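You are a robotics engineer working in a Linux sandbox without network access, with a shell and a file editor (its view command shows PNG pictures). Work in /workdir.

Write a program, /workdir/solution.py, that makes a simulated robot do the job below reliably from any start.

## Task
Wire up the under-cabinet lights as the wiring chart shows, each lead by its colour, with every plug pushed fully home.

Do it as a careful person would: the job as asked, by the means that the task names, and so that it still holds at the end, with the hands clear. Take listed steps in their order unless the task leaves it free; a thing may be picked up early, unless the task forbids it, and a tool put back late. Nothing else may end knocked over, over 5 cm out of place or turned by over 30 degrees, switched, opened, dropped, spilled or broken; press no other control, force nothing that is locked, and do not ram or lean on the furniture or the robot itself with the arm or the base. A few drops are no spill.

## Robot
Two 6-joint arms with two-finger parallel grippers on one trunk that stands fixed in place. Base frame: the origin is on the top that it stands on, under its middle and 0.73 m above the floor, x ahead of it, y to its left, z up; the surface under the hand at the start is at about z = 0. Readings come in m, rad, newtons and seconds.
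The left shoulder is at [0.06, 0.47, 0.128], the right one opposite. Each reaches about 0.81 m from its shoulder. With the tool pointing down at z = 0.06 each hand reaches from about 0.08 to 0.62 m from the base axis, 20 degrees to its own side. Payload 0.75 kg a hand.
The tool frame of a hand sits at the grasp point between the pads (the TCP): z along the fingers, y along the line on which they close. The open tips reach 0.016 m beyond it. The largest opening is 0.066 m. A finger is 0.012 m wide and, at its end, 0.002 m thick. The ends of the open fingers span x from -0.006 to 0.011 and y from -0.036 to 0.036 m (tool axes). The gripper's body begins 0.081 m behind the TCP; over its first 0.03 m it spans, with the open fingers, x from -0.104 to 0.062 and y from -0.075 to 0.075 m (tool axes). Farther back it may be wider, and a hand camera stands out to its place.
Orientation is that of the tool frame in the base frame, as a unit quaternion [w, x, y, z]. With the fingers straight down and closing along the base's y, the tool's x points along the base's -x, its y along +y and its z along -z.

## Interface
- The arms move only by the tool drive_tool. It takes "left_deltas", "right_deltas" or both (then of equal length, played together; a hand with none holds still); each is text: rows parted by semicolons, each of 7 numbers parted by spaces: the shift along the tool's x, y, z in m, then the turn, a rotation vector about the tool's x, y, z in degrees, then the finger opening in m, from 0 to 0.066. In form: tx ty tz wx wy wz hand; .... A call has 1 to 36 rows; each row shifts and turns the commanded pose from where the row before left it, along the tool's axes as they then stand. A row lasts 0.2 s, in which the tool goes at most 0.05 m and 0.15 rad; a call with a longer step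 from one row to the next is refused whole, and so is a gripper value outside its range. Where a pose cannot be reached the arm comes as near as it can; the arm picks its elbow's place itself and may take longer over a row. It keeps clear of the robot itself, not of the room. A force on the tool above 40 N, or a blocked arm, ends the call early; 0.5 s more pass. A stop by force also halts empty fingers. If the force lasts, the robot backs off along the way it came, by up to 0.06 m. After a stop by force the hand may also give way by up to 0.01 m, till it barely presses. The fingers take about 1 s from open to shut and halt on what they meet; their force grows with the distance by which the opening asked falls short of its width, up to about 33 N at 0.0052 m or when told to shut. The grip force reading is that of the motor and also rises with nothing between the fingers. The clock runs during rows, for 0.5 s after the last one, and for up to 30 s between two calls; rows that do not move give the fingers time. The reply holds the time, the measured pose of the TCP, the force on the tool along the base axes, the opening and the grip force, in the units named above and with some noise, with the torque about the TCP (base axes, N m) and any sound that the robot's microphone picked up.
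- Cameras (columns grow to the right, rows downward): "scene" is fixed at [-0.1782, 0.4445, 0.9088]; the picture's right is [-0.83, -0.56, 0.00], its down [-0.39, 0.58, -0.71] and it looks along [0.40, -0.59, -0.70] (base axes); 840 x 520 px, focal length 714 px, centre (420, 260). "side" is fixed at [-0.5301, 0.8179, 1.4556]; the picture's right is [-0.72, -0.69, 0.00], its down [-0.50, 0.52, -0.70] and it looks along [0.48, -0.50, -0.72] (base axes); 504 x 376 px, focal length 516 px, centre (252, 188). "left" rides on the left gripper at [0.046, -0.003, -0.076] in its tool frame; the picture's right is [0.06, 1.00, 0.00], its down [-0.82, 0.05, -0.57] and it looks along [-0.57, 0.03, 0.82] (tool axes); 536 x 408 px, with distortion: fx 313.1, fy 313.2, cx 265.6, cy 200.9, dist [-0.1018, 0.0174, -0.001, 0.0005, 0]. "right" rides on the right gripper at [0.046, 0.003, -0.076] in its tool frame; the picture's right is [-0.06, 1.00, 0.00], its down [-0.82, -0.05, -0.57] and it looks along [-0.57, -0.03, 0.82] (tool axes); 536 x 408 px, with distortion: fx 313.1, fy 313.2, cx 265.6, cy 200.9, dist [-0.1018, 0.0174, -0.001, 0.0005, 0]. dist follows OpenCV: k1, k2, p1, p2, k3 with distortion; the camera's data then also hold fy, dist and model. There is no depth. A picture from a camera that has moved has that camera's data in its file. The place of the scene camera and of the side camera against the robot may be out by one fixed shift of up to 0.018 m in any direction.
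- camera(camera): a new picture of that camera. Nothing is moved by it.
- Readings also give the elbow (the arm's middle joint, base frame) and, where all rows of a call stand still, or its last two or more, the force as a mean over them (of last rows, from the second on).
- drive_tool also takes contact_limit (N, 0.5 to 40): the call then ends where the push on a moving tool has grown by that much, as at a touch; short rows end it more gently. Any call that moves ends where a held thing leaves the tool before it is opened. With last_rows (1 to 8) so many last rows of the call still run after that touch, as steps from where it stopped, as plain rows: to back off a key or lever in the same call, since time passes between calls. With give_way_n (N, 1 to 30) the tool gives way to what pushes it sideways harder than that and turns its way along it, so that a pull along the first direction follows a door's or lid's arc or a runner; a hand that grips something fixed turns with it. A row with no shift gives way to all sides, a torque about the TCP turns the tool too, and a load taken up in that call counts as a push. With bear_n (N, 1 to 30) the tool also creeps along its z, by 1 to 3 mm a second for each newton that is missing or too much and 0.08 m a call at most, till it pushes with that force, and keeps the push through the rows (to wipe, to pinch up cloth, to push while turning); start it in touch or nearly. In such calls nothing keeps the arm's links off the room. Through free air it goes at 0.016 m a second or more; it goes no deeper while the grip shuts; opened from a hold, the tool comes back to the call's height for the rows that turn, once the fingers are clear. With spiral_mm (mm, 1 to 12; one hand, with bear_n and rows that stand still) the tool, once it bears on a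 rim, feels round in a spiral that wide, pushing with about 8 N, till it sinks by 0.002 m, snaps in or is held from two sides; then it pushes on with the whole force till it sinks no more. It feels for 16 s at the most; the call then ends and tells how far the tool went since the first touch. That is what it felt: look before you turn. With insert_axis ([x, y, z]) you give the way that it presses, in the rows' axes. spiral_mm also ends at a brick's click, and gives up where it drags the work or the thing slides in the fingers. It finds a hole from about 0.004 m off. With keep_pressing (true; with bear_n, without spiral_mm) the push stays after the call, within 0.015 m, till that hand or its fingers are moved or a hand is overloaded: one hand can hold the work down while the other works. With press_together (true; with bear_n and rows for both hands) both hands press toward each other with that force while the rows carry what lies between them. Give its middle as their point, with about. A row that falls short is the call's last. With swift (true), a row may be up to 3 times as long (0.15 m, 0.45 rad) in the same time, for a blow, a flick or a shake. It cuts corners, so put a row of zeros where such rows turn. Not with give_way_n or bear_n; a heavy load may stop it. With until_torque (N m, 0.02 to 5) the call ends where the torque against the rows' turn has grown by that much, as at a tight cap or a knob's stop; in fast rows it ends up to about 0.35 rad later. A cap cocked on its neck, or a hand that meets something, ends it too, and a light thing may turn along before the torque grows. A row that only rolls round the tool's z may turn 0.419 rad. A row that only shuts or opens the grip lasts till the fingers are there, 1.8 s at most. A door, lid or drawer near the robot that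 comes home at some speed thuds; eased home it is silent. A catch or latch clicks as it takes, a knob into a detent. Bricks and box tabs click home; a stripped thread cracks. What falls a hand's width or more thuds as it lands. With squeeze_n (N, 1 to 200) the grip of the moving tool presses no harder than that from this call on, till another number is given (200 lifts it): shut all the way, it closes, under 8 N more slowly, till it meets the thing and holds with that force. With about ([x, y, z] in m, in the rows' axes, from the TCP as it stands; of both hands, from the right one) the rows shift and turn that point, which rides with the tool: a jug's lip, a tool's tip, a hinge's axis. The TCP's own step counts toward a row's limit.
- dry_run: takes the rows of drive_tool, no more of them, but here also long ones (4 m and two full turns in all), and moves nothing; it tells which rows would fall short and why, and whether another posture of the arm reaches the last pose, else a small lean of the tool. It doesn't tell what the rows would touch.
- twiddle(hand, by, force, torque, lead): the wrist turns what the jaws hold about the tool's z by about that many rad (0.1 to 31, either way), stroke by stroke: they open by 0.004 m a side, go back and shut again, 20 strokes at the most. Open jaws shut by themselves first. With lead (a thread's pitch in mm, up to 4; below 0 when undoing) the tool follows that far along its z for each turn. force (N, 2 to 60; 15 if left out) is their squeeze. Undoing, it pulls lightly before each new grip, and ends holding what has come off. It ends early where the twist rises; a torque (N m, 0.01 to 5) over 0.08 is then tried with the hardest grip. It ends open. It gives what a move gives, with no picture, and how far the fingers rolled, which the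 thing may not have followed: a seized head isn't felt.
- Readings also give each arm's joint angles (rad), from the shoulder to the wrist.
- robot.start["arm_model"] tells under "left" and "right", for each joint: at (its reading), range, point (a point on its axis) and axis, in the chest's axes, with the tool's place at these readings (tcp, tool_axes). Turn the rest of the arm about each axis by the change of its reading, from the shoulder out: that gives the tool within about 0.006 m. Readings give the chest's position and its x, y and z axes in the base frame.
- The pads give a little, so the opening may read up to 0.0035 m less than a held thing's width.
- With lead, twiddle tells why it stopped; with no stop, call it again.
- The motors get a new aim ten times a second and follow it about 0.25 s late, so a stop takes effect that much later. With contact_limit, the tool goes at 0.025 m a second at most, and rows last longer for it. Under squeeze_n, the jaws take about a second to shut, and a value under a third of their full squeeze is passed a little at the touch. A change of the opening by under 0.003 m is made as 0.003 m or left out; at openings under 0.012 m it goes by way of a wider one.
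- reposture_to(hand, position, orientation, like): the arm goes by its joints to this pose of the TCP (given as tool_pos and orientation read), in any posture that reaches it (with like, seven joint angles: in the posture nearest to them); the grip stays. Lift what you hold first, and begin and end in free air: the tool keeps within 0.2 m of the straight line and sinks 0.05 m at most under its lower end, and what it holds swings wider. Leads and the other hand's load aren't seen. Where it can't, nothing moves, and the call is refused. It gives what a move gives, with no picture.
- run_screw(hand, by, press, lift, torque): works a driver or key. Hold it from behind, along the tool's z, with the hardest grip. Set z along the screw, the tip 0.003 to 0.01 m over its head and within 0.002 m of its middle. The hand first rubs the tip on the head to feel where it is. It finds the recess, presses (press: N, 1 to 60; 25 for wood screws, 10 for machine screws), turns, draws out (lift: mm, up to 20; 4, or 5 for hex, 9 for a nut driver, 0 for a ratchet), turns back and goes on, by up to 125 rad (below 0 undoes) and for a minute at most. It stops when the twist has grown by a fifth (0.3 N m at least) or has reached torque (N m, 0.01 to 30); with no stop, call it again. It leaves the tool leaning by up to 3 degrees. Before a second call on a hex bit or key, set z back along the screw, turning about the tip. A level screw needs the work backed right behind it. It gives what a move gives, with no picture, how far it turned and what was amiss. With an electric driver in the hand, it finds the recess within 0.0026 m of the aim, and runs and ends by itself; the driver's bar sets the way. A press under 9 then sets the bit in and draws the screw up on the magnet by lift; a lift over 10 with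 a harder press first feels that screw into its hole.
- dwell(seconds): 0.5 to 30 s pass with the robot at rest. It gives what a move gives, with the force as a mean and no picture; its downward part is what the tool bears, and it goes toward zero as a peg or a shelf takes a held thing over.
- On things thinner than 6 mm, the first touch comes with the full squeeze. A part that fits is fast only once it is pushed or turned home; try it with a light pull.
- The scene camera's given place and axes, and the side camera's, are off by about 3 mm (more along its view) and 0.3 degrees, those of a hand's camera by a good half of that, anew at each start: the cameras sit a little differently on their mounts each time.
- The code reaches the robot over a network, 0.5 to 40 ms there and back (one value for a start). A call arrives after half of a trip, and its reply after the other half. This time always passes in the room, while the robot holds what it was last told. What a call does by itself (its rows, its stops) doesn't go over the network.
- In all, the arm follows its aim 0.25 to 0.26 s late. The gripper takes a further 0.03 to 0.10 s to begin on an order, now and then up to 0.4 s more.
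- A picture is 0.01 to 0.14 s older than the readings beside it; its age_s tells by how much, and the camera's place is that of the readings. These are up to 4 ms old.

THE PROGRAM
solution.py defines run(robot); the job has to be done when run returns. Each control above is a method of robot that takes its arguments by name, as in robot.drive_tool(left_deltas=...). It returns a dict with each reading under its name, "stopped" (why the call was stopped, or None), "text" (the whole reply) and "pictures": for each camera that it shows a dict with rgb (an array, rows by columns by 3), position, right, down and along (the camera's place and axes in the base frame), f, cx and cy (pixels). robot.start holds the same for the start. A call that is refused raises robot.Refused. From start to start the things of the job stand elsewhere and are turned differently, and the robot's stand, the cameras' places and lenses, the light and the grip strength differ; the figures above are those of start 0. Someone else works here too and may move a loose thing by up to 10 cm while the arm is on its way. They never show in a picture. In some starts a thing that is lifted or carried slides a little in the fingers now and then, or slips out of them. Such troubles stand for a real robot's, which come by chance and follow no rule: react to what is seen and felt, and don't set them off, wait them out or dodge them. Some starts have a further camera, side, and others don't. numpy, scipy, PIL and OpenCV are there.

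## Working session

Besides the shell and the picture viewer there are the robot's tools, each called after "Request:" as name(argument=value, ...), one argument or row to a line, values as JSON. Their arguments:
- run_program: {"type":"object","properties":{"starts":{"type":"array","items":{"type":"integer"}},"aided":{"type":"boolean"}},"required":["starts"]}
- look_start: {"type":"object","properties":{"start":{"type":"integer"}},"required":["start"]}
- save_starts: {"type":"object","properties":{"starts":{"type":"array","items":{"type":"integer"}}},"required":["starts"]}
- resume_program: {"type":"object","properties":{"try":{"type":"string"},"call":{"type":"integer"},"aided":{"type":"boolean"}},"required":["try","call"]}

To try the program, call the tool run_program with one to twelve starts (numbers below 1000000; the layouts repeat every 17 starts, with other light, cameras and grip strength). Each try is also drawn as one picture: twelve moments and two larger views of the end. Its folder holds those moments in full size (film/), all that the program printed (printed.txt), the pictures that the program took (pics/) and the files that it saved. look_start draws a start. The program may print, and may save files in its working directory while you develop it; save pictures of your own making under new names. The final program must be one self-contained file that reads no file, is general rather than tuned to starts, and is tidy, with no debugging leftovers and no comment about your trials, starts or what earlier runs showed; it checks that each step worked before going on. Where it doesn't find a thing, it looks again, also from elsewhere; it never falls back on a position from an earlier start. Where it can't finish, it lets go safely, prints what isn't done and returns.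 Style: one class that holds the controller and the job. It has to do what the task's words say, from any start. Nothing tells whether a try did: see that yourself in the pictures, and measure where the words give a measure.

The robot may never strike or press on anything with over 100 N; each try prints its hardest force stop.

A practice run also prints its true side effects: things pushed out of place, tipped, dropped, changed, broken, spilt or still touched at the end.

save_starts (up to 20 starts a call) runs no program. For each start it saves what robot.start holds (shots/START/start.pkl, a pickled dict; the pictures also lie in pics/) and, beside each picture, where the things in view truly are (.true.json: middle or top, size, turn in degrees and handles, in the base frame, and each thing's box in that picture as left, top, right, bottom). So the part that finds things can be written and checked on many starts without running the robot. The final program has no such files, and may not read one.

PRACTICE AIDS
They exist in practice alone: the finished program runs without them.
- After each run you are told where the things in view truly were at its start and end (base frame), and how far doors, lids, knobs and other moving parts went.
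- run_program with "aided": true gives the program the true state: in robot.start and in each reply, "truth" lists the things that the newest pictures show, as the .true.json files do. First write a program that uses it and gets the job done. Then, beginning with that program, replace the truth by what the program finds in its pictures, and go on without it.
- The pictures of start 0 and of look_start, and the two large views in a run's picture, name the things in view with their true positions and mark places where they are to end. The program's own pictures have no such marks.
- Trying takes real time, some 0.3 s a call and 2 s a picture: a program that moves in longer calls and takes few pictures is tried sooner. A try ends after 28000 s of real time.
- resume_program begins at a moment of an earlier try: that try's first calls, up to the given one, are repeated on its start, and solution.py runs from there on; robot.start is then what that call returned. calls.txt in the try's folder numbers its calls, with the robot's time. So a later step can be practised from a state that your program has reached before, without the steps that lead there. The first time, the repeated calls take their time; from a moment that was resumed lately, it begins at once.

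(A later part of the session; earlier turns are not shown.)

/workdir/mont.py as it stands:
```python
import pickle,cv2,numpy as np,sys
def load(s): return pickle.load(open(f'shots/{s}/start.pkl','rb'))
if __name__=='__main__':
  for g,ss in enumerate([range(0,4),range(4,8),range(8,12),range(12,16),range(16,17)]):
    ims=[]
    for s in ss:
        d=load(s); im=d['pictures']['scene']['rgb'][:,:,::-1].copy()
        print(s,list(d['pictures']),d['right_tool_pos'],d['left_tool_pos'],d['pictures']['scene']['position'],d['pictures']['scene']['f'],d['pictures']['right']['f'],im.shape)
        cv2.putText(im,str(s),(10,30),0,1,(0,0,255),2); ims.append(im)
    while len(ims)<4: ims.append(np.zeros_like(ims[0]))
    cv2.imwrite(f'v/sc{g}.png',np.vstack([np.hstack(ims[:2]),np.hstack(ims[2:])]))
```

View /workdir/v/sc0.png

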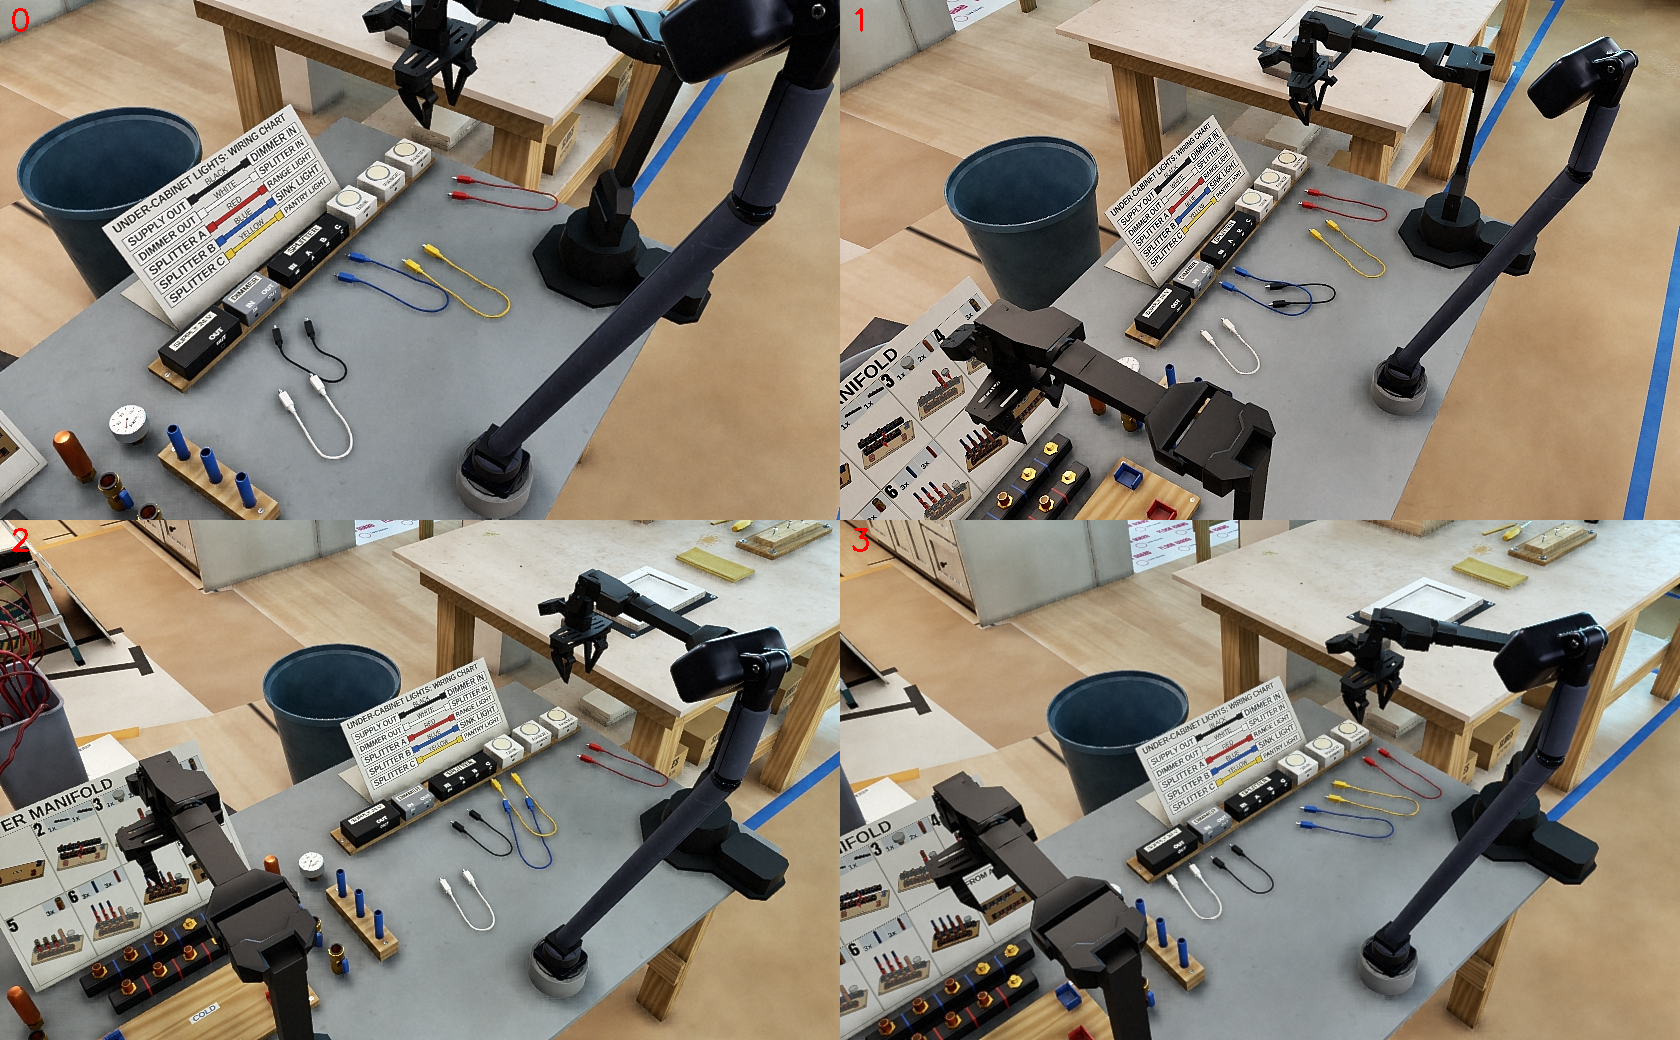

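View /workdir/v/sc1.png

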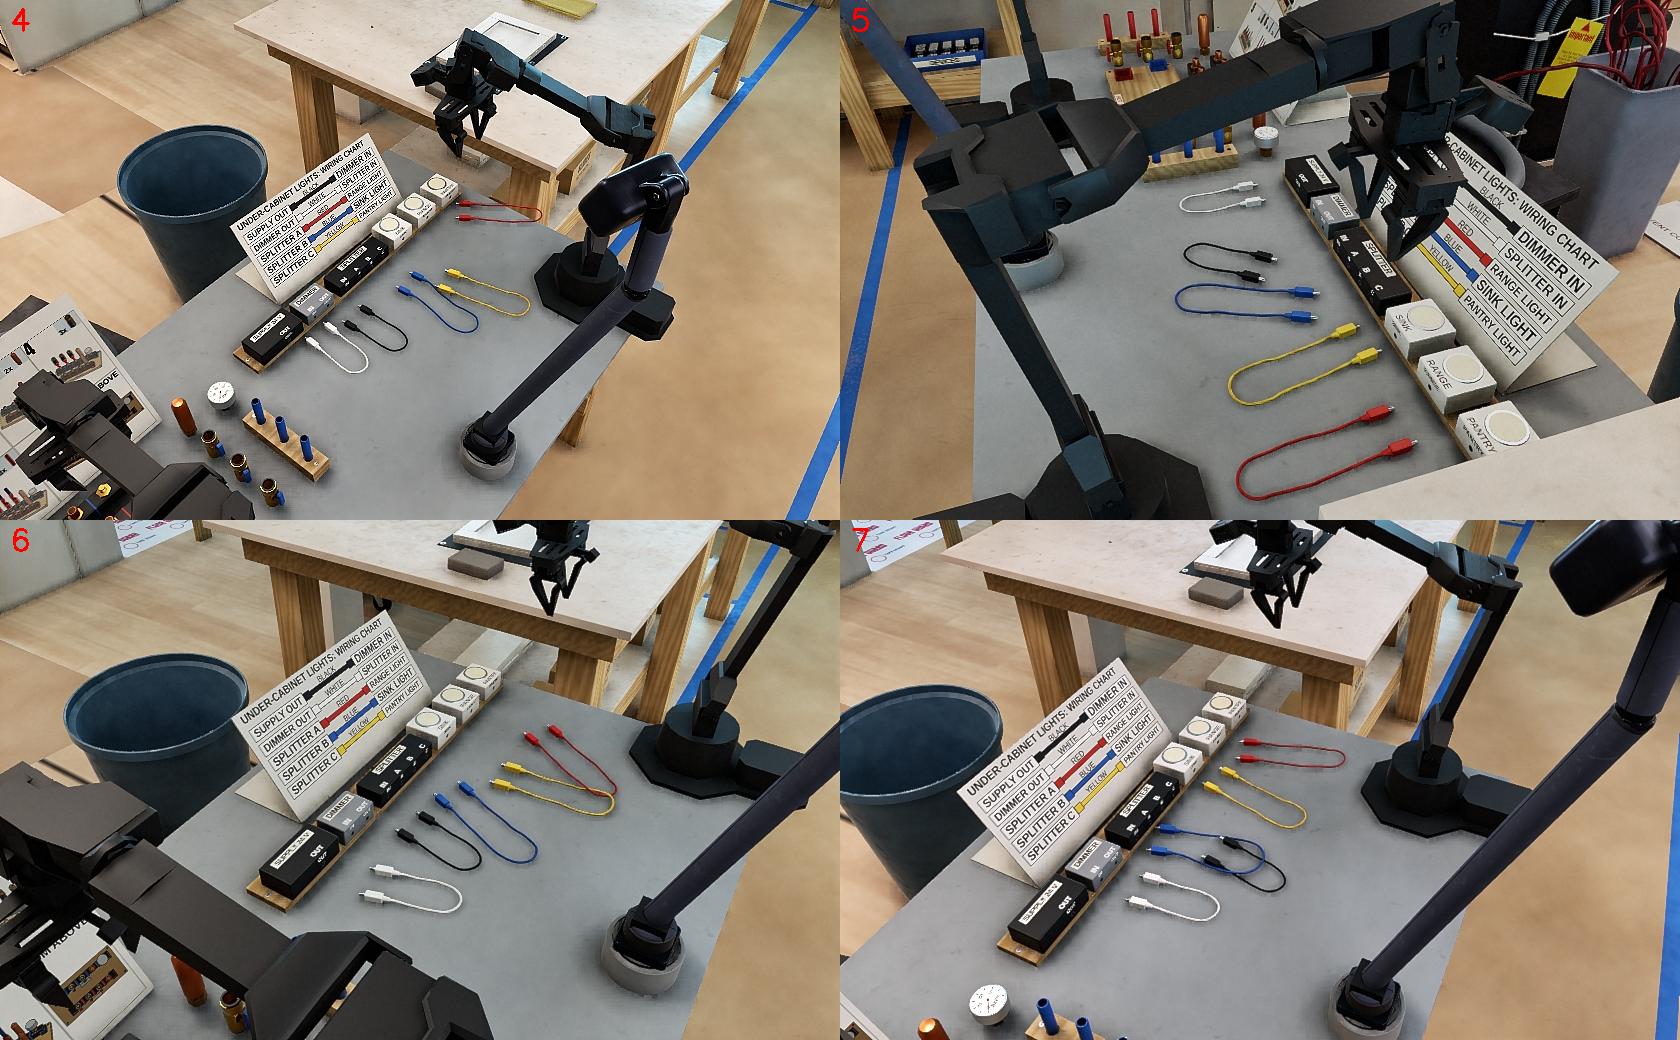

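View /workdir/v/sc2.png

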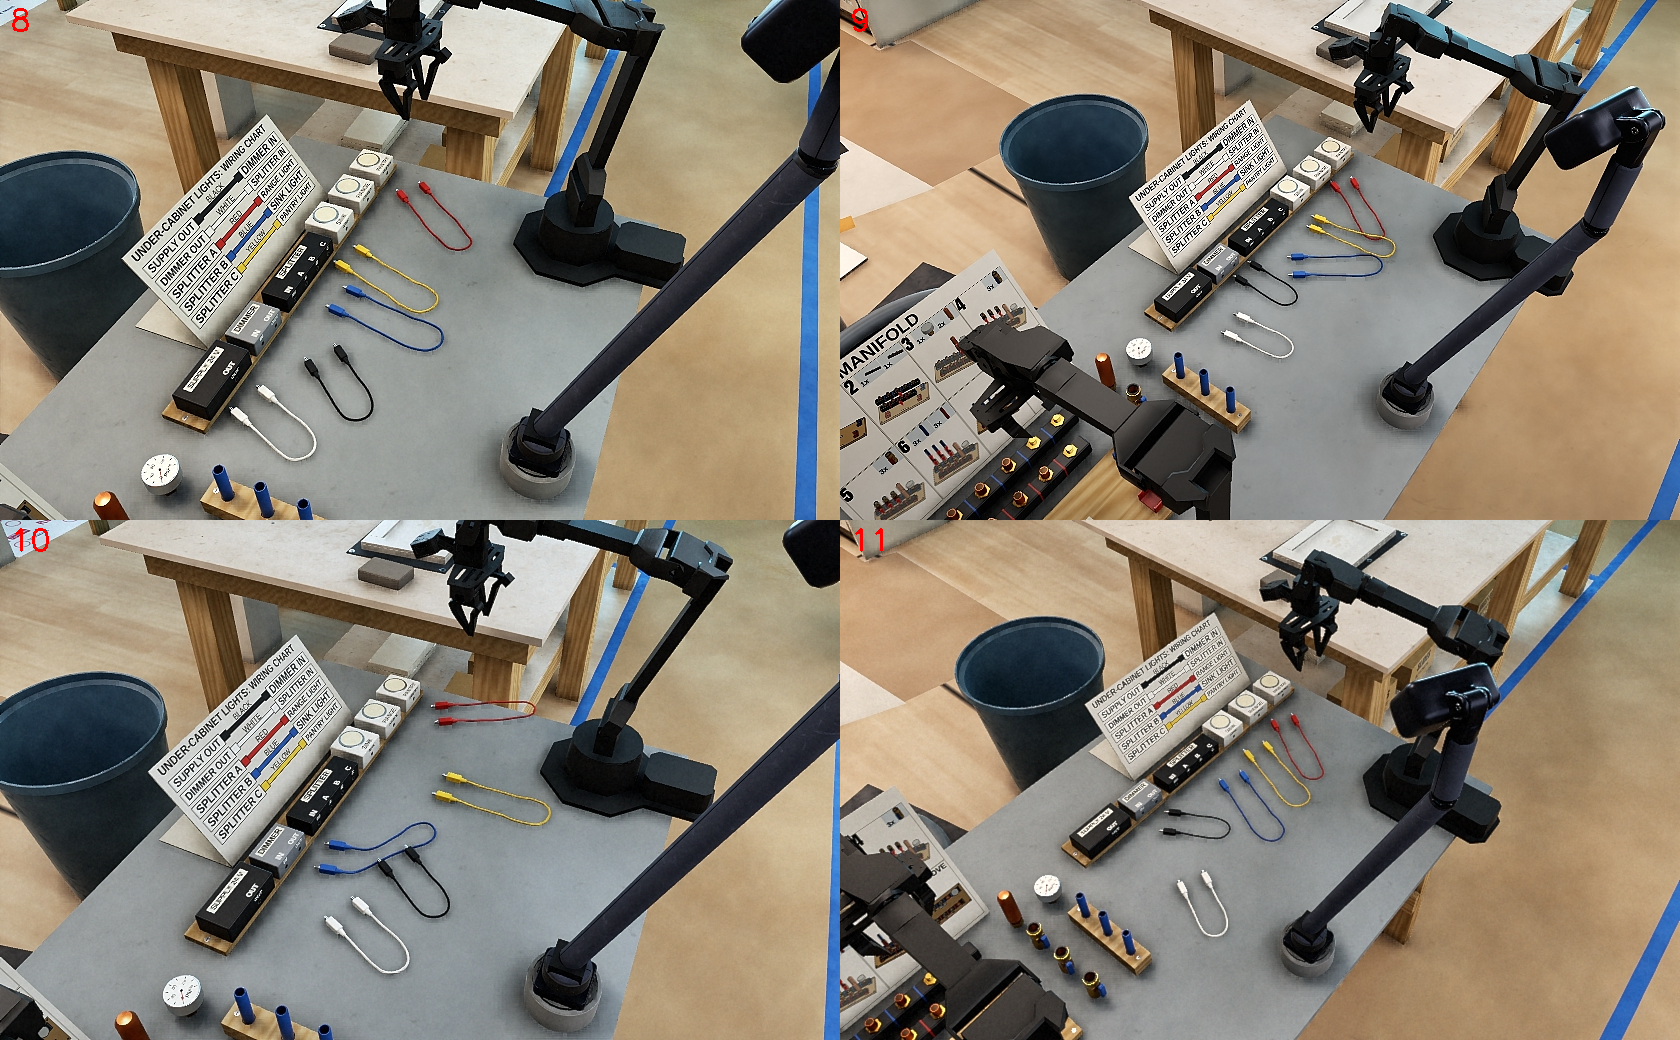

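View /workdir/v/sc3.png

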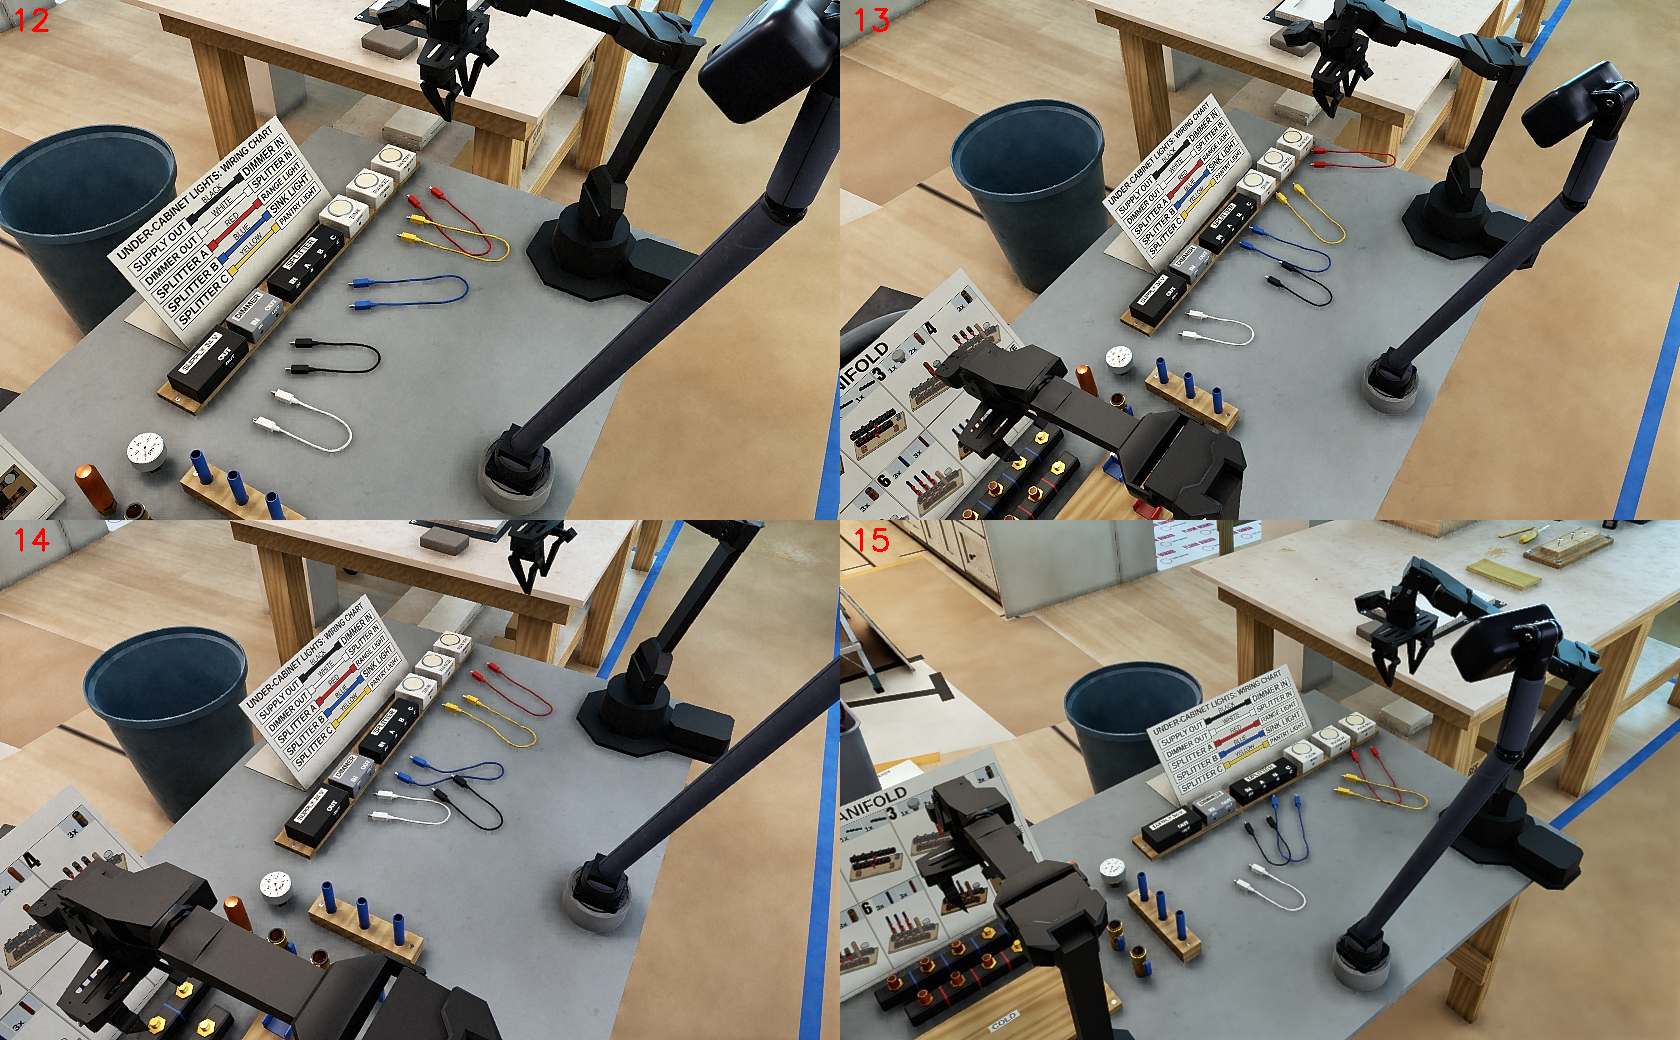

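```bash
cd /workdir; cat > m2.py <<'E'
from mont import *
import json
for g,ss in enumerate([range(0,9),range(8,17)]):
    ims=[]
    for s in ss:
        d=load(s); im=d['pictures']['right']['rgb'][::-1,::-1,::-1].copy()
        cv2.putText(im,str(s),(10,30),0,1,(0,0,255),2); ims.append(im)
    cv2.imwrite(f'v/r{g}.png',np.vstack([np.hstack(ims[i:i+3]) for i in (0,3,6)]))
for s in range(17):
    th={}
    for c in ['scene','right','side']:
        for t in json.load(open(f'shots/{s}/pics/000_{c}.true.json'))['things']:
            th[(t['name'],tuple(t['centre']))]=t
    print(s,' | '.join(f"{k[0][:3]} {k[1][0]:.3f} {k[1][1]:.3f} {k[1][2]:.3f} {t['yaw']:.0f} {t['tilt']}" for k,t in th.items() if 'plug' in k[0]))
    print('   ',[k for k in th if 'plug' not in k[0] and 'lead' not in k[0]])
E
python3 m2.py
```

```text
0 bla 0.410 -0.026 0.006 -127 90 | bla 0.379 -0.068 0.006 -127 90 | whi 0.317 0.058 0.006 -112 90 | whi 0.298 0.010 0.006 -112 90 | red 0.355 -0.490 0.006 -69 90 | red 0.373 -0.538 0.006 -69 90 | blu 0.400 -0.191 0.006 -74 90 | blu 0.414 -0.241 0.006 -74 90 | yel 0.321 -0.278 0.006 -98 90 | yel 0.314 -0.330 0.006 -98 90
    [('hot water header', (0.409, 0.527, 0.026))]
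1 bla 0.298 -0.090 0.006 -55 90 | bla 0.328 -0.133 0.006 -55 90 | whi 0.381 0.060 0.006 -114 90 | whi 0.360 0.012 0.006 -114 90 | red 0.389 -0.412 0.006 -80 90 | red 0.398 -0.463 0.006 -80 90 | blu 0.418 -0.083 0.006 -93 90 | blu 0.415 -0.135 0.006 -93 90 | yel 0.326 -0.325 0.006 -113 90 | yel 0.305 -0.373 0.006 -113 90
    [('hot water header', (0.409, 0.527, 0.026))]
2 bla 0.381 -0.095 0.006 -85 90 | bla 0.385 -0.147 0.006 -85 90 | whi 0.271 0.032 0.006 -102 90 | whi 0.260 -0.019 0.006 -102 90 | red 0.367 -0.482 0.006 -72 90 | red 0.384 -0.531 0.006 -72 90 | blu 0.365 -0.221 0.006 -120 90 | blu 0.339 -0.266 0.006 -120 90 | yel 0.430 -0.250 0.006 -104 90 | yel 0.417 -0.300 0.006 -104 90
    [('hot water header', (0.409, 0.527, 0.026))]
3 bla 0.401 0.045 0.006 -89 90 | bla 0.402 -0.007 0.006 -89 90 | whi 0.427 0.145 0.006 -99 90 | whi 0.418 0.094 0.006 -99 90 | red 0.405 -0.438 0.006 -93 90 | red 0.403 -0.490 0.006 -93 90 | blu 0.355 -0.167 0.006 -56 90 | blu 0.384 -0.210 0.006 -56 90 | yel 0.371 -0.276 0.006 -62 90 | yel 0.396 -0.321 0.006 -62 90
    [('copper hammer arrester', (0.465, 0.349, 0.05))]
4 bla 0.392 -0.069 0.006 -88 90 | bla 0.394 -0.121 0.006 -88 90 | whi 0.423 0.013 0.006 -93 90 | whi 0.421 -0.039 0.006 -93 90 | red 0.394 -0.488 0.006 -55 90 | red 0.424 -0.530 0.006 -55 90 | blu 0.364 -0.214 0.006 -86 90 | blu 0.367 -0.266 0.006 -86 90 | yel 0.296 -0.273 0.006 -77 90 | yel 0.307 -0.324 0.006 -77 90
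    [('hot water header', (0.409, 0.527, 0.026))]
5 bla 0.349 -0.088 0.006 -130 90 | bla 0.316 -0.128 0.006 -130 90 | whi 0.381 0.115 0.006 -92 90 | whi 0.379 0.063 0.006 -92 90 | red 0.386 -0.420 0.006 -86 90 | red 0.389 -0.472 0.006 -86 90 | blu 0.379 -0.186 0.006 -115 90 | blu 0.357 -0.233 0.006 -115 90 | yel 0.406 -0.279 0.006 -81 90 | yel 0.413 -0.330 0.006 -81 90
    [('hot water header', (0.409, 0.527, 0.026))]
6 bla 0.392 -0.035 0.006 -98 90 | bla 0.384 -0.086 0.006 -98 90 | whi 0.364 0.095 0.006 -73 90 | whi 0.380 0.045 0.006 -73 90 | red 0.328 -0.370 0.006 -117 90 | red 0.300 -0.415 0.006 -117 90 | blu 0.384 -0.136 0.006 -112 90 | blu 0.365 -0.185 0.006 -112 90 | yel 0.317 -0.225 0.006 -82 90 | yel 0.321 -0.276 0.006 -84 90
    [('copper hammer arrester', (0.465, 0.349, 0.05))]
7 bla 0.324 -0.155 0.006 -98 90 | bla 0.316 -0.207 0.006 -98 90 | whi 0.387 -0.029 0.006 -82 90 | whi 0.394 -0.081 0.006 -82 90 | red 0.391 -0.417 0.006 -71 90 | red 0.408 -0.467 0.006 -71 90 | blu 0.416 -0.137 0.006 -74 90 | blu 0.430 -0.187 0.006 -74 90 | yel 0.413 -0.315 0.006 -100 90 | yel 0.404 -0.366 0.006 -100 90
    [('hot water header', (0.409, 0.527, 0.026))]
8 bla 0.370 -0.030 0.006 -125 90 | bla 0.340 -0.072 0.006 -125 90 | whi 0.425 0.090 0.006 -108 90 | whi 0.409 0.040 0.006 -108 90 | red 0.407 -0.476 0.006 -128 90 | red 0.376 -0.517 0.006 -128 90 | blu 0.388 -0.152 0.006 -98 90 | blu 0.381 -0.203 0.006 -98 90 | yel 0.426 -0.250 0.006 -106 90 | yel 0.412 -0.300 0.006 -106 90
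    [('hot water header', (0.409, 0.527, 0.026))]
9 bla 0.426 -0.058 0.006 -90 90 | bla 0.426 -0.110 0.006 -90 90 | whi 0.353 0.071 0.006 -81 90 | whi 0.361 0.019 0.006 -81 90 | red 0.428 -0.431 0.006 -116 90 | red 0.398 -0.471 0.006 -126 90 | blu 0.337 -0.146 0.006 -51 90 | blu 0.369 -0.186 0.006 -51 90 | yel 0.386 -0.282 0.006 -81 90 | yel 0.396 -0.315 0.006 -82 90
    [('hot water header', (0.409, 0.527, 0.026))]
10 bla 0.319 -0.105 0.006 -122 90 | bla 0.292 -0.149 0.006 -122 90 | whi 0.340 0.025 0.006 -111 90 | whi 0.321 -0.024 0.006 -111 90 | red 0.377 -0.491 0.006 -59 90 | red 0.404 -0.535 0.006 -59 90 | blu 0.402 -0.065 0.006 -78 90 | blu 0.413 -0.116 0.006 -78 90 | yel 0.297 -0.294 0.006 -88 90 | yel 0.299 -0.346 0.006 -88 90
    [('hot water header', (0.409, 0.527, 0.026))]
11 bla 0.388 -0.039 0.006 -58 90 | bla 0.415 -0.084 0.006 -58 90 | whi 0.271 0.046 0.006 -114 90 | whi 0.249 -0.001 0.006 -114 90 | red 0.416 -0.430 0.006 -120 90 | red 0.390 -0.475 0.006 -120 90 | blu 0.385 -0.209 0.006 -111 90 | blu 0.367 -0.258 0.006 -111 90 | yel 0.400 -0.313 0.006 -108 90 | yel 0.383 -0.363 0.006 -108 90
    [('hot water header', (0.409, 0.527, 0.026))]
12 bla 0.369 -0.010 0.006 -61 90 | bla 0.393 -0.055 0.006 -61 90 | whi 0.354 0.095 0.006 -85 90 | whi 0.359 0.043 0.006 -85 90 | red 0.409 -0.449 0.006 -117 90 | red 0.381 -0.493 0.006 -111 90 | blu 0.353 -0.170 0.006 -55 90 | blu 0.383 -0.213 0.006 -55 90 | yel 0.367 -0.353 0.006 -81 90 | yel 0.376 -0.405 0.006 -81 89
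    [('hot water header', (0.409, 0.527, 0.026))]
13 bla 0.316 -0.115 0.006 -94 90 | bla 0.313 -0.167 0.006 -94 90 | whi 0.389 0.092 0.006 -70 90 | whi 0.407 0.043 0.006 -70 90 | red 0.410 -0.496 0.006 -60 90 | red 0.436 -0.541 0.006 -60 90 | blu 0.421 -0.173 0.006 -88 90 | blu 0.422 -0.225 0.006 -88 90 | yel 0.431 -0.344 0.006 -114 90 | yel 0.410 -0.391 0.006 -114 90
    [('hot water header', (0.409, 0.527, 0.026))]
14 bla 0.321 -0.098 0.006 -109 90 | bla 0.304 -0.147 0.006 -109 90 | whi 0.396 -0.002 0.006 -71 90 | whi 0.413 -0.051 0.006 -71 90 | red 0.404 -0.462 0.006 -114 90 | red 0.383 -0.509 0.006 -115 90 | blu 0.402 -0.107 0.006 -97 90 | blu 0.396 -0.158 0.006 -97 90 | yel 0.409 -0.336 0.006 -93 90 | yel 0.380 -0.379 0.006 -101 90
    [('hot water header', (0.409, 0.527, 0.026))]
15 bla 0.399 -0.080 0.006 -108 90 | bla 0.384 -0.130 0.006 -107 90 | whi 0.281 0.035 0.006 -75 90 | whi 0.294 -0.015 0.006 -75 90 | red 0.429 -0.441 0.006 -119 90 | red 0.408 -0.491 0.006 -115 90 | blu 0.428 -0.179 0.006 -127 90 | blu 0.397 -0.221 0.006 -127 90 | yel 0.353 -0.323 0.006 -60 90 | yel 0.376 -0.373 0.006 -63 89
    [('hot water header', (0.409, 0.527, 0.026))]
16 bla 0.313 -0.117 0.006 -91 90 | bla 0.312 -0.169 0.006 -91 90 | whi 0.333 0.038 0.006 -94 90 | whi 0.329 -0.014 0.006 -94 90 | red 0.432 -0.411 0.006 -90 90 | red 0.432 -0.463 0.006 -90 90 | blu 0.415 -0.160 0.006 -123 90 | blu 0.386 -0.204 0.006 -123 90 | yel 0.377 -0.260 0.006 -96 90 | yel 0.371 -0.311 0.006 -96 90
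    [('copper hammer arrester', (0.465, 0.349, 0.05))]
```

View /workdir/v/r0.png

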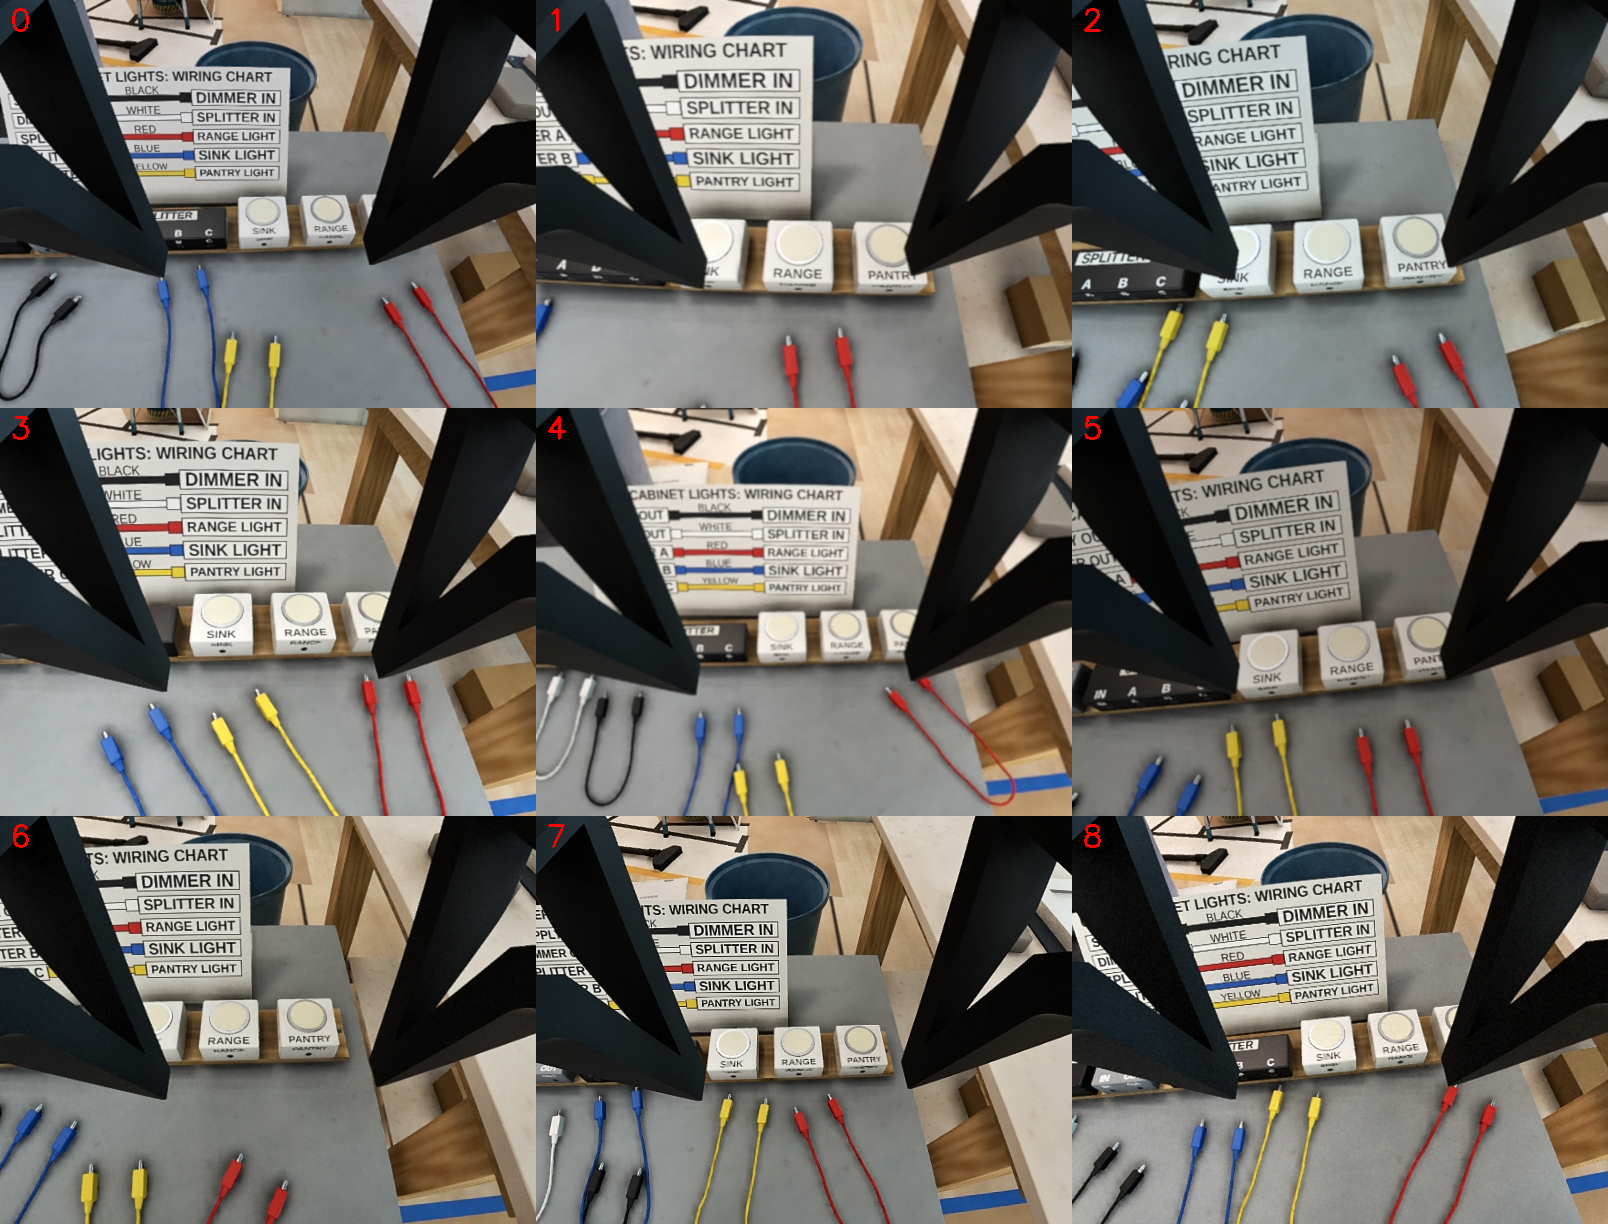

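```bash
cd /workdir; cat > z.py <<'E'
from mont import *
d=load(5); im=d['pictures']['scene']['rgb'][140:500,330:740,::-1]
a=cv2.resize(im,None,fx=3,fy=3,interpolation=cv2.INTER_CUBIC)
cv2.imwrite('v/z.png',a)
d=load(0); im=d['pictures']['scene']['rgb'][100:420,90:490,::-1]
a=cv2.resize(im,None,fx=3.5,fy=3.5,interpolation=cv2.INTER_CUBIC)
cv2.imwrite('v/z2.png',a)
E
python3 z.py
```

```text
(no output)
```

View /workdir/v/z2.png

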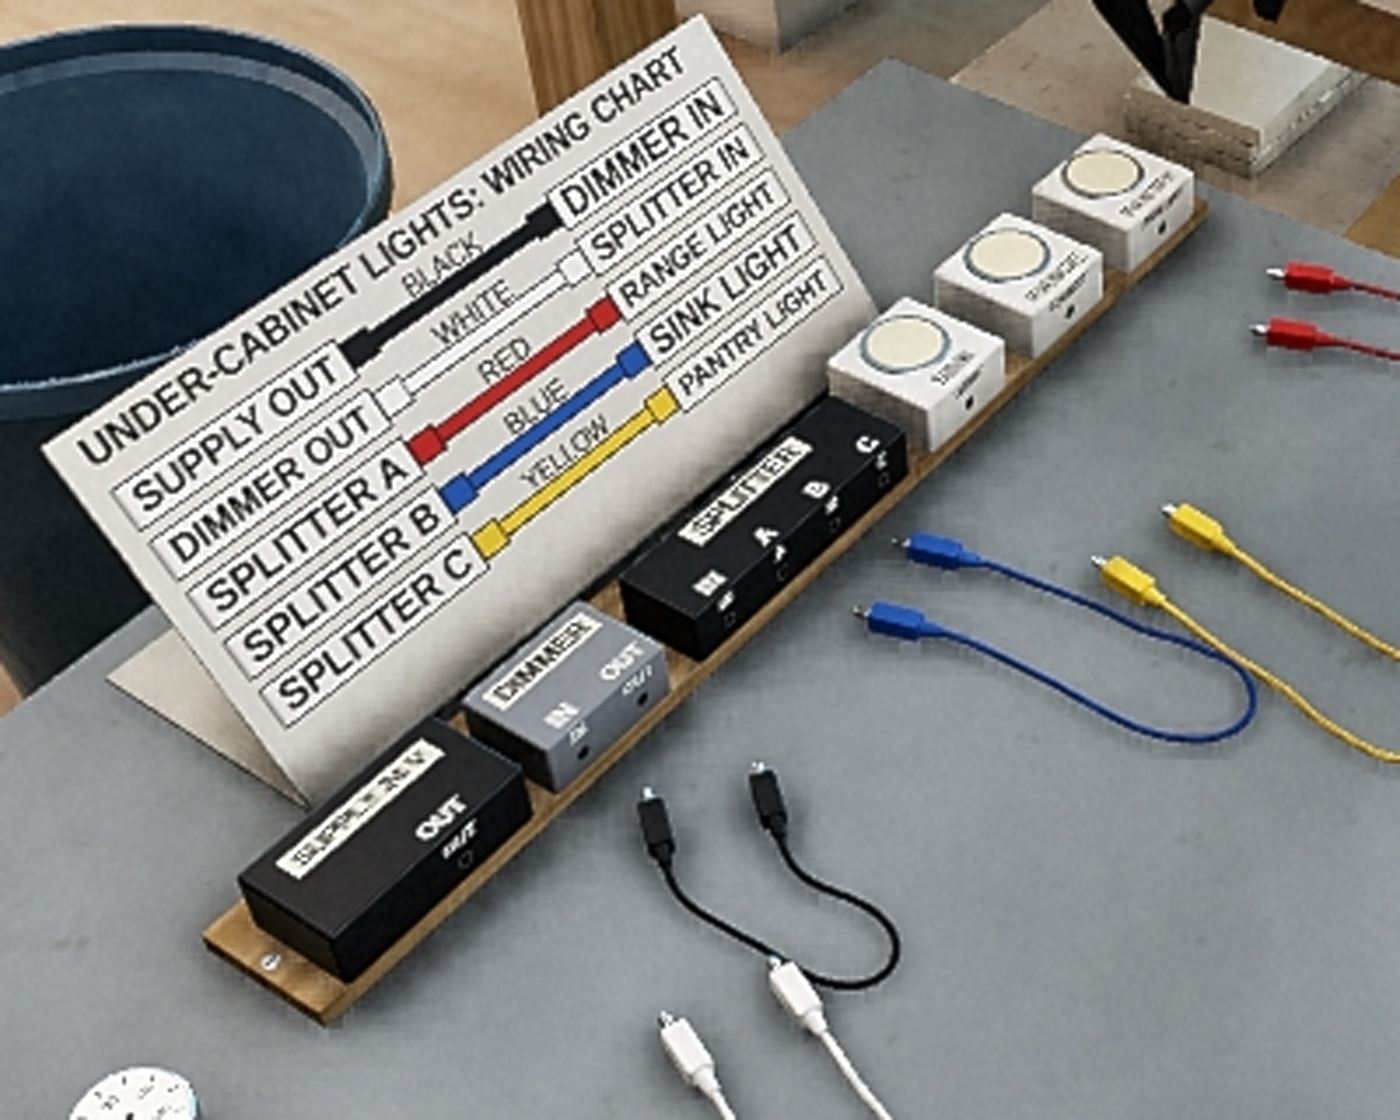

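```bash
cd /workdir; cat > explib.py <<'E'
import numpy as np, pickle, time, os
from scipy.spatial.transform import Rotation as Rot
np.set_printoptions(precision=4,suppress=True,linewidth=160)
def q2R(q): return Rot.from_quat([q[1],q[2],q[3],q[0]]).as_matrix()
DOWN=np.diag([-1.,1,-1])
def ori(yaw=0,tilt=0,roll=0):
    return Rot.from_euler('ZXY',[yaw,roll,-tilt],degrees=True).as_matrix()@DOWN
class Rig:
    def __init__(s,robot):
        s.r=robot; s.last=robot.start; s.log=[('start',{},robot.start)]
        s.cmd={h:s.pose(h) for h in('left','right')}
        s.op={h:0.066 for h in('left','right')}
    def pose(s,h): return q2R(s.last[h+'_orientation']),np.array(s.last[h+'_tool_pos'])
    def call(s,name,**k):
        t=time.time()
        o=getattr(s.r,name)(**k)
        if 'right_tool_pos' in o: s.last=o
        s.log.append((name,k,o,{h:s.cmd[h] for h in s.cmd}))
        return o
    def rows(s,h,R1,p1,op=None,v=0.04,w=0.13,hold=0):
        R0,p0=s.cmd[h]; p1=np.array(p1,float)
        if op is not None: s.op[h]=op
        rv=Rot.from_matrix(R0.T@R1).as_rotvec()
        n=max(1,int(np.ceil(max(np.linalg.norm(p1-p0)/v,np.linalg.norm(rv)/w))))
        out=[];R=R0
        for i in range(n):
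            d=R.T@(p1-p0)/n
            out.append([*d,*np.degrees(rv/n),s.op[h]]); R=R@Rot.from_rotvec(rv/n).as_matrix()
        out+=[[0,0,0,0,0,0,s.op[h]]]*hold
        return ';'.join(' '.join('%.6f'%x for x in r) for r in out)
    def move(s,h,R1,p1,op=None,v=0.04,hold=0,show=True,**k):
        t=s.rows(h,R1,p1,op,v,hold=hold)
        s.cmd[h]=(R1,np.array(p1,float))
        o=s.call('drive_tool',**{h+'_deltas':t},**k)
        R,p=s.pose(h)
        if show: print(len(s.log)-1,h,'cmd',np.array(p1),'err mm',(p-p1)*1000,'rot',np.degrees(Rot.from_matrix(R@R1.T).as_rotvec()).round(2),'F',o[h+'_force'],'op',o[h+'_opening'],o[h+'_gripper_force'],o['stopped'],list(o['pictures']))
        return o
    def save(s):
        pickle.dump(s.log,open('log.pkl','wb'))
E
cat explib.py > solution.py; cat >> solution.py <<'E'
def run(robot):
    g=Rig(robot)
    print(os.getcwd())
    h='right'
    o=g.move(h,ori(0,0),[0.30,-0.3,0.25]); print(o['text']); print(o.keys())
    for i in range(2): g.move(h,*g.cmd[h])
    g.call('camera',camera='right')
    print(g.log[-1][2]['text'],g.log[-1][2].keys())
    g.move(h,ori(0,35),[0.36,-0.42,0.12]); g.call('camera',camera='right')
    for y in (-0.5,-0.42,-0.34,-0.26,-0.18,-0.1,-0.02,0.05):
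        g.move(h,ori(0,35),[0.41,y,0.06]); g.call('camera',camera='right')
    g.call('camera',camera='scene')
    g.move(h,ori(0,35),[0.35,-0.25,0.08]); g.call('camera',camera='right')
    for d in ([0.002,0,0],[0.002,0,0],[0.002,0,0],[-0.002,0,0],[-0.002,0,0],[-0.002,0,0],[0,0.002,0],[0,0.002,0],[0,0.002,0],[0,-0.002,0],[0,-0.002,0],[0,-0.002,0],[0,0,0.002],[0,0,0.002],[0,0,0.002],[0,0,-0.002],[0,0,-0.002],[0,0,-0.002]):
        g.move(h,g.cmd[h][0],g.cmd[h][1]+d)
    for op in (0.03,0.012,0.0):
        g.move(h,*g.cmd[h],op=op); g.call('camera',camera='right')
    g.save()
E
```

```text
(no output)
```

Request:
run_program(
  starts=[0],
  aided=true,
)

```text
start 0: the program ran to its end; ended at 31 s after 49 calls; force stops 0; side effects: none; picture: runs/002_start0/film.png
truly, at the start (base frame, m): black lead middle [0.325, -0.023, 0.003]; black plug middle [0.41, -0.026, 0.006], turned -127.0 degrees; black plug middle [0.379, -0.068, 0.006], turned -127.0 degrees; white lead middle [0.236, 0.062, 0.003]; white plug middle [0.317, 0.058, 0.006], turned -112.0 degrees; white plug middle [0.298, 0.01, 0.006], turned -112.0 degrees; red lead middle [0.261, -0.553, 0.002]; red plug middle [0.355, -0.49, 0.006], turned -69.0 degrees; red plug middle [0.373, -0.538, 0.006], turned -69.0 degrees; blue lead middle [0.3, -0.232, 0.002]; blue plug middle [0.4, -0.191, 0.006], turned -74.0 degrees; blue plug middle [0.414, -0.241, 0.006], turned -74.0 degrees; yellow lead middle [0.209, -0.288, 0.002]; yellow plug middle [0.321, -0.278, 0.006], turned -98.0 degrees; yellow plug middle [0.314, -0.33, 0.006], turned -98.0 degrees; hot water header middle [0.409, 0.527, 0.026], turned -90.0 degrees
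truly, at the end (base frame, m): black lead middle [0.325, -0.023, 0.003]; black plug middle [0.41, -0.026, 0.006], turned -127.0 degrees; black plug middle [0.379, -0.068, 0.006], turned -127.0 degrees; white lead middle [0.236, 0.062, 0.003]; white plug middle [0.317, 0.058, 0.006], turned -112.0 degrees; white plug middle [0.298, 0.01, 0.006], turned -112.0 degrees; red lead middle [0.261, -0.553, 0.002]; red plug middle [0.355, -0.49, 0.006], turned -69.0 degrees; blue lead middle [0.3, -0.232, 0.002]; blue plug middle [0.4, -0.191, 0.006], turned -74.0 degrees; blue plug middle [0.414, -0.241, 0.006], turned -74.0 degrees; yellow lead middle [0.209, -0.288, 0.002]; yellow plug middle [0.321, -0.278, 0.006], turned -98.0 degrees; yellow plug middle [0.314, -0.33, 0.006], turned -98.0 degrees; hot water header middle [0.409, 0.527, 0.026], turned -90.0 degrees; cold water header middle [0.471, 0.527, 0.026], turned -90.0 degrees
7] op 0.0659 0.0 None []
27 right cmd [ 0.354 -0.25   0.08 ] err mm [-1.5 -2.3 -2.4] rot [-0.58  0.31 -0.06] F [-0.4, 1.1, -1.8] op 0.0659 0.0 None []
28 right cmd [ 0.356 -0.25   0.08 ] err mm [-2.  -2.5 -1.9] rot [-0.44  0.2  -0.14] F [-2.8, -2.5, -0.7] op 0.0659 0.0 None []
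29 right cmd [ 0.354 -0.25   0.08 ] err mm [ 0.  -2.4 -1.9] rot [-0.44  0.31 -0.14] F [-0.1, -0.7, -2.4] op 0.0659 0.1 None []
30 right cmd [ 0.352 -0.25   0.08 ] err mm [ 1.4 -1.4 -1.7] rot [-0.29  0.34 -0.21] F [1.7, 2.2, -0.6] op 0.0659 0.0 None []
31 right cmd [ 0.35 -0.25  0.08] err mm [ 1.9  0.5 -1.7] rot [-0.18  0.2  -0.18] F [4.7, 5.3, -0.9] op 0.0659 0.0 None []
32 right cmd [ 0.35  -0.248  0.08 ] err mm [ 0.9 -0.8 -1.6] rot [-0.11  0.2  -0.03] F [2.2, 2.3, -1.8] op 0.0659 0.1 None []
33 right cmd [ 0.35  -0.246  0.08 ] err mm [ 0.  -1.9 -1.6] rot [-0.14  0.2   0.07] F [-2.3, -2.5, -2.2] op 0.0659 0.0 None []
34 right cmd [ 0.35  -0.244  0.08 ] err mm [-0.7 -2.9 -1. ] rot [-0.11  0.2  -0.03] F [-3.2, -5.0, -1.5] op 0.0659 0.0 None []
35 right cmd [ 0.35  -0.246  0.08 ] err mm [-0.6 -0.8 -0.8] rot [-0.11  0.2  -0.03] F [-0.8, -0.7, 0.1] op 0.0659 0.0 None []
36 right cmd [ 0.35  -0.248  0.08 ] err mm [-0.2  0.7 -0.8] rot [-0.11  0.2  -0.03] F [0.5, 2.6, 0.2] op 0.0659 0.1 None []
37 right cmd [ 0.35 -0.25  0.08] err mm [ 0.9  1.3 -0.9] rot [-0.15  0.2  -0.29] F [3.3, 6.0, -0.6] op 0.0659 0.1 None []
38 right cmd [ 0.35  -0.25   0.082] err mm [ 1.   0.8 -3.1] rot [-0.4   0.2   0.12] F [3.2, 5.0, -2.2] op 0.0659 0.0 None []
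39 right cmd [ 0.35  -0.25   0.084] err mm [ 0.4  0.6 -4.4] rot [-0.29  0.34  0.15] F [3.0, 2.3, -4.3] op 0.0659 0.0 None []
40 right cmd [ 0.35  -0.25   0.086] err mm [-0.3 -0.1 -5.2] rot [-0.62  0.45  0.05] F [2.1, 1.6, -4.4] op 0.0659 0.1 None []
41 right cmd [ 0.35  -0.25   0.084] err mm [-0.2 -0.1 -3. ] rot [-0.51  0.45  0.08] F [1.2, 2.5, -2.2] op 0.0659 0.0 None []
42 right cmd [ 0.35  -0.25   0.082] err mm [ 0.6  0.3 -0.5] rot [-0.25  0.09  0.04] F [1.6, 4.4, 0.4] op 0.0659 0.1 None []
43 right cmd [ 0.35 -0.25  0.08] err mm [1.1 0.8 1.6] rot [ 0.14 -0.17 -0.07] F [1.4, 2.2, 2.6] op 0.0659 0.1 None []
44 right cmd [ 0.35 -0.25  0.08] err mm [1.1 0.7 1.5] rot [ 0.03 -0.17 -0.11] F [-1.2, -0.9, 1.7] op 0.03 0.1 None []
46 right cmd [ 0.35 -0.25  0.08] err mm [1.1 0.7 1.4] rot [ 0.   -0.17  0.  ] F [-0.8, -0.5, 1.0] op 0.012 0.0 None []
48 right cmd [ 0.35 -0.25  0.08] err mm [1.1 0.6 1.3] rot [ 0.   -0.17  0.  ] F [-0.6, -1.6, 1.2] op 0.0 25.5 None []
```

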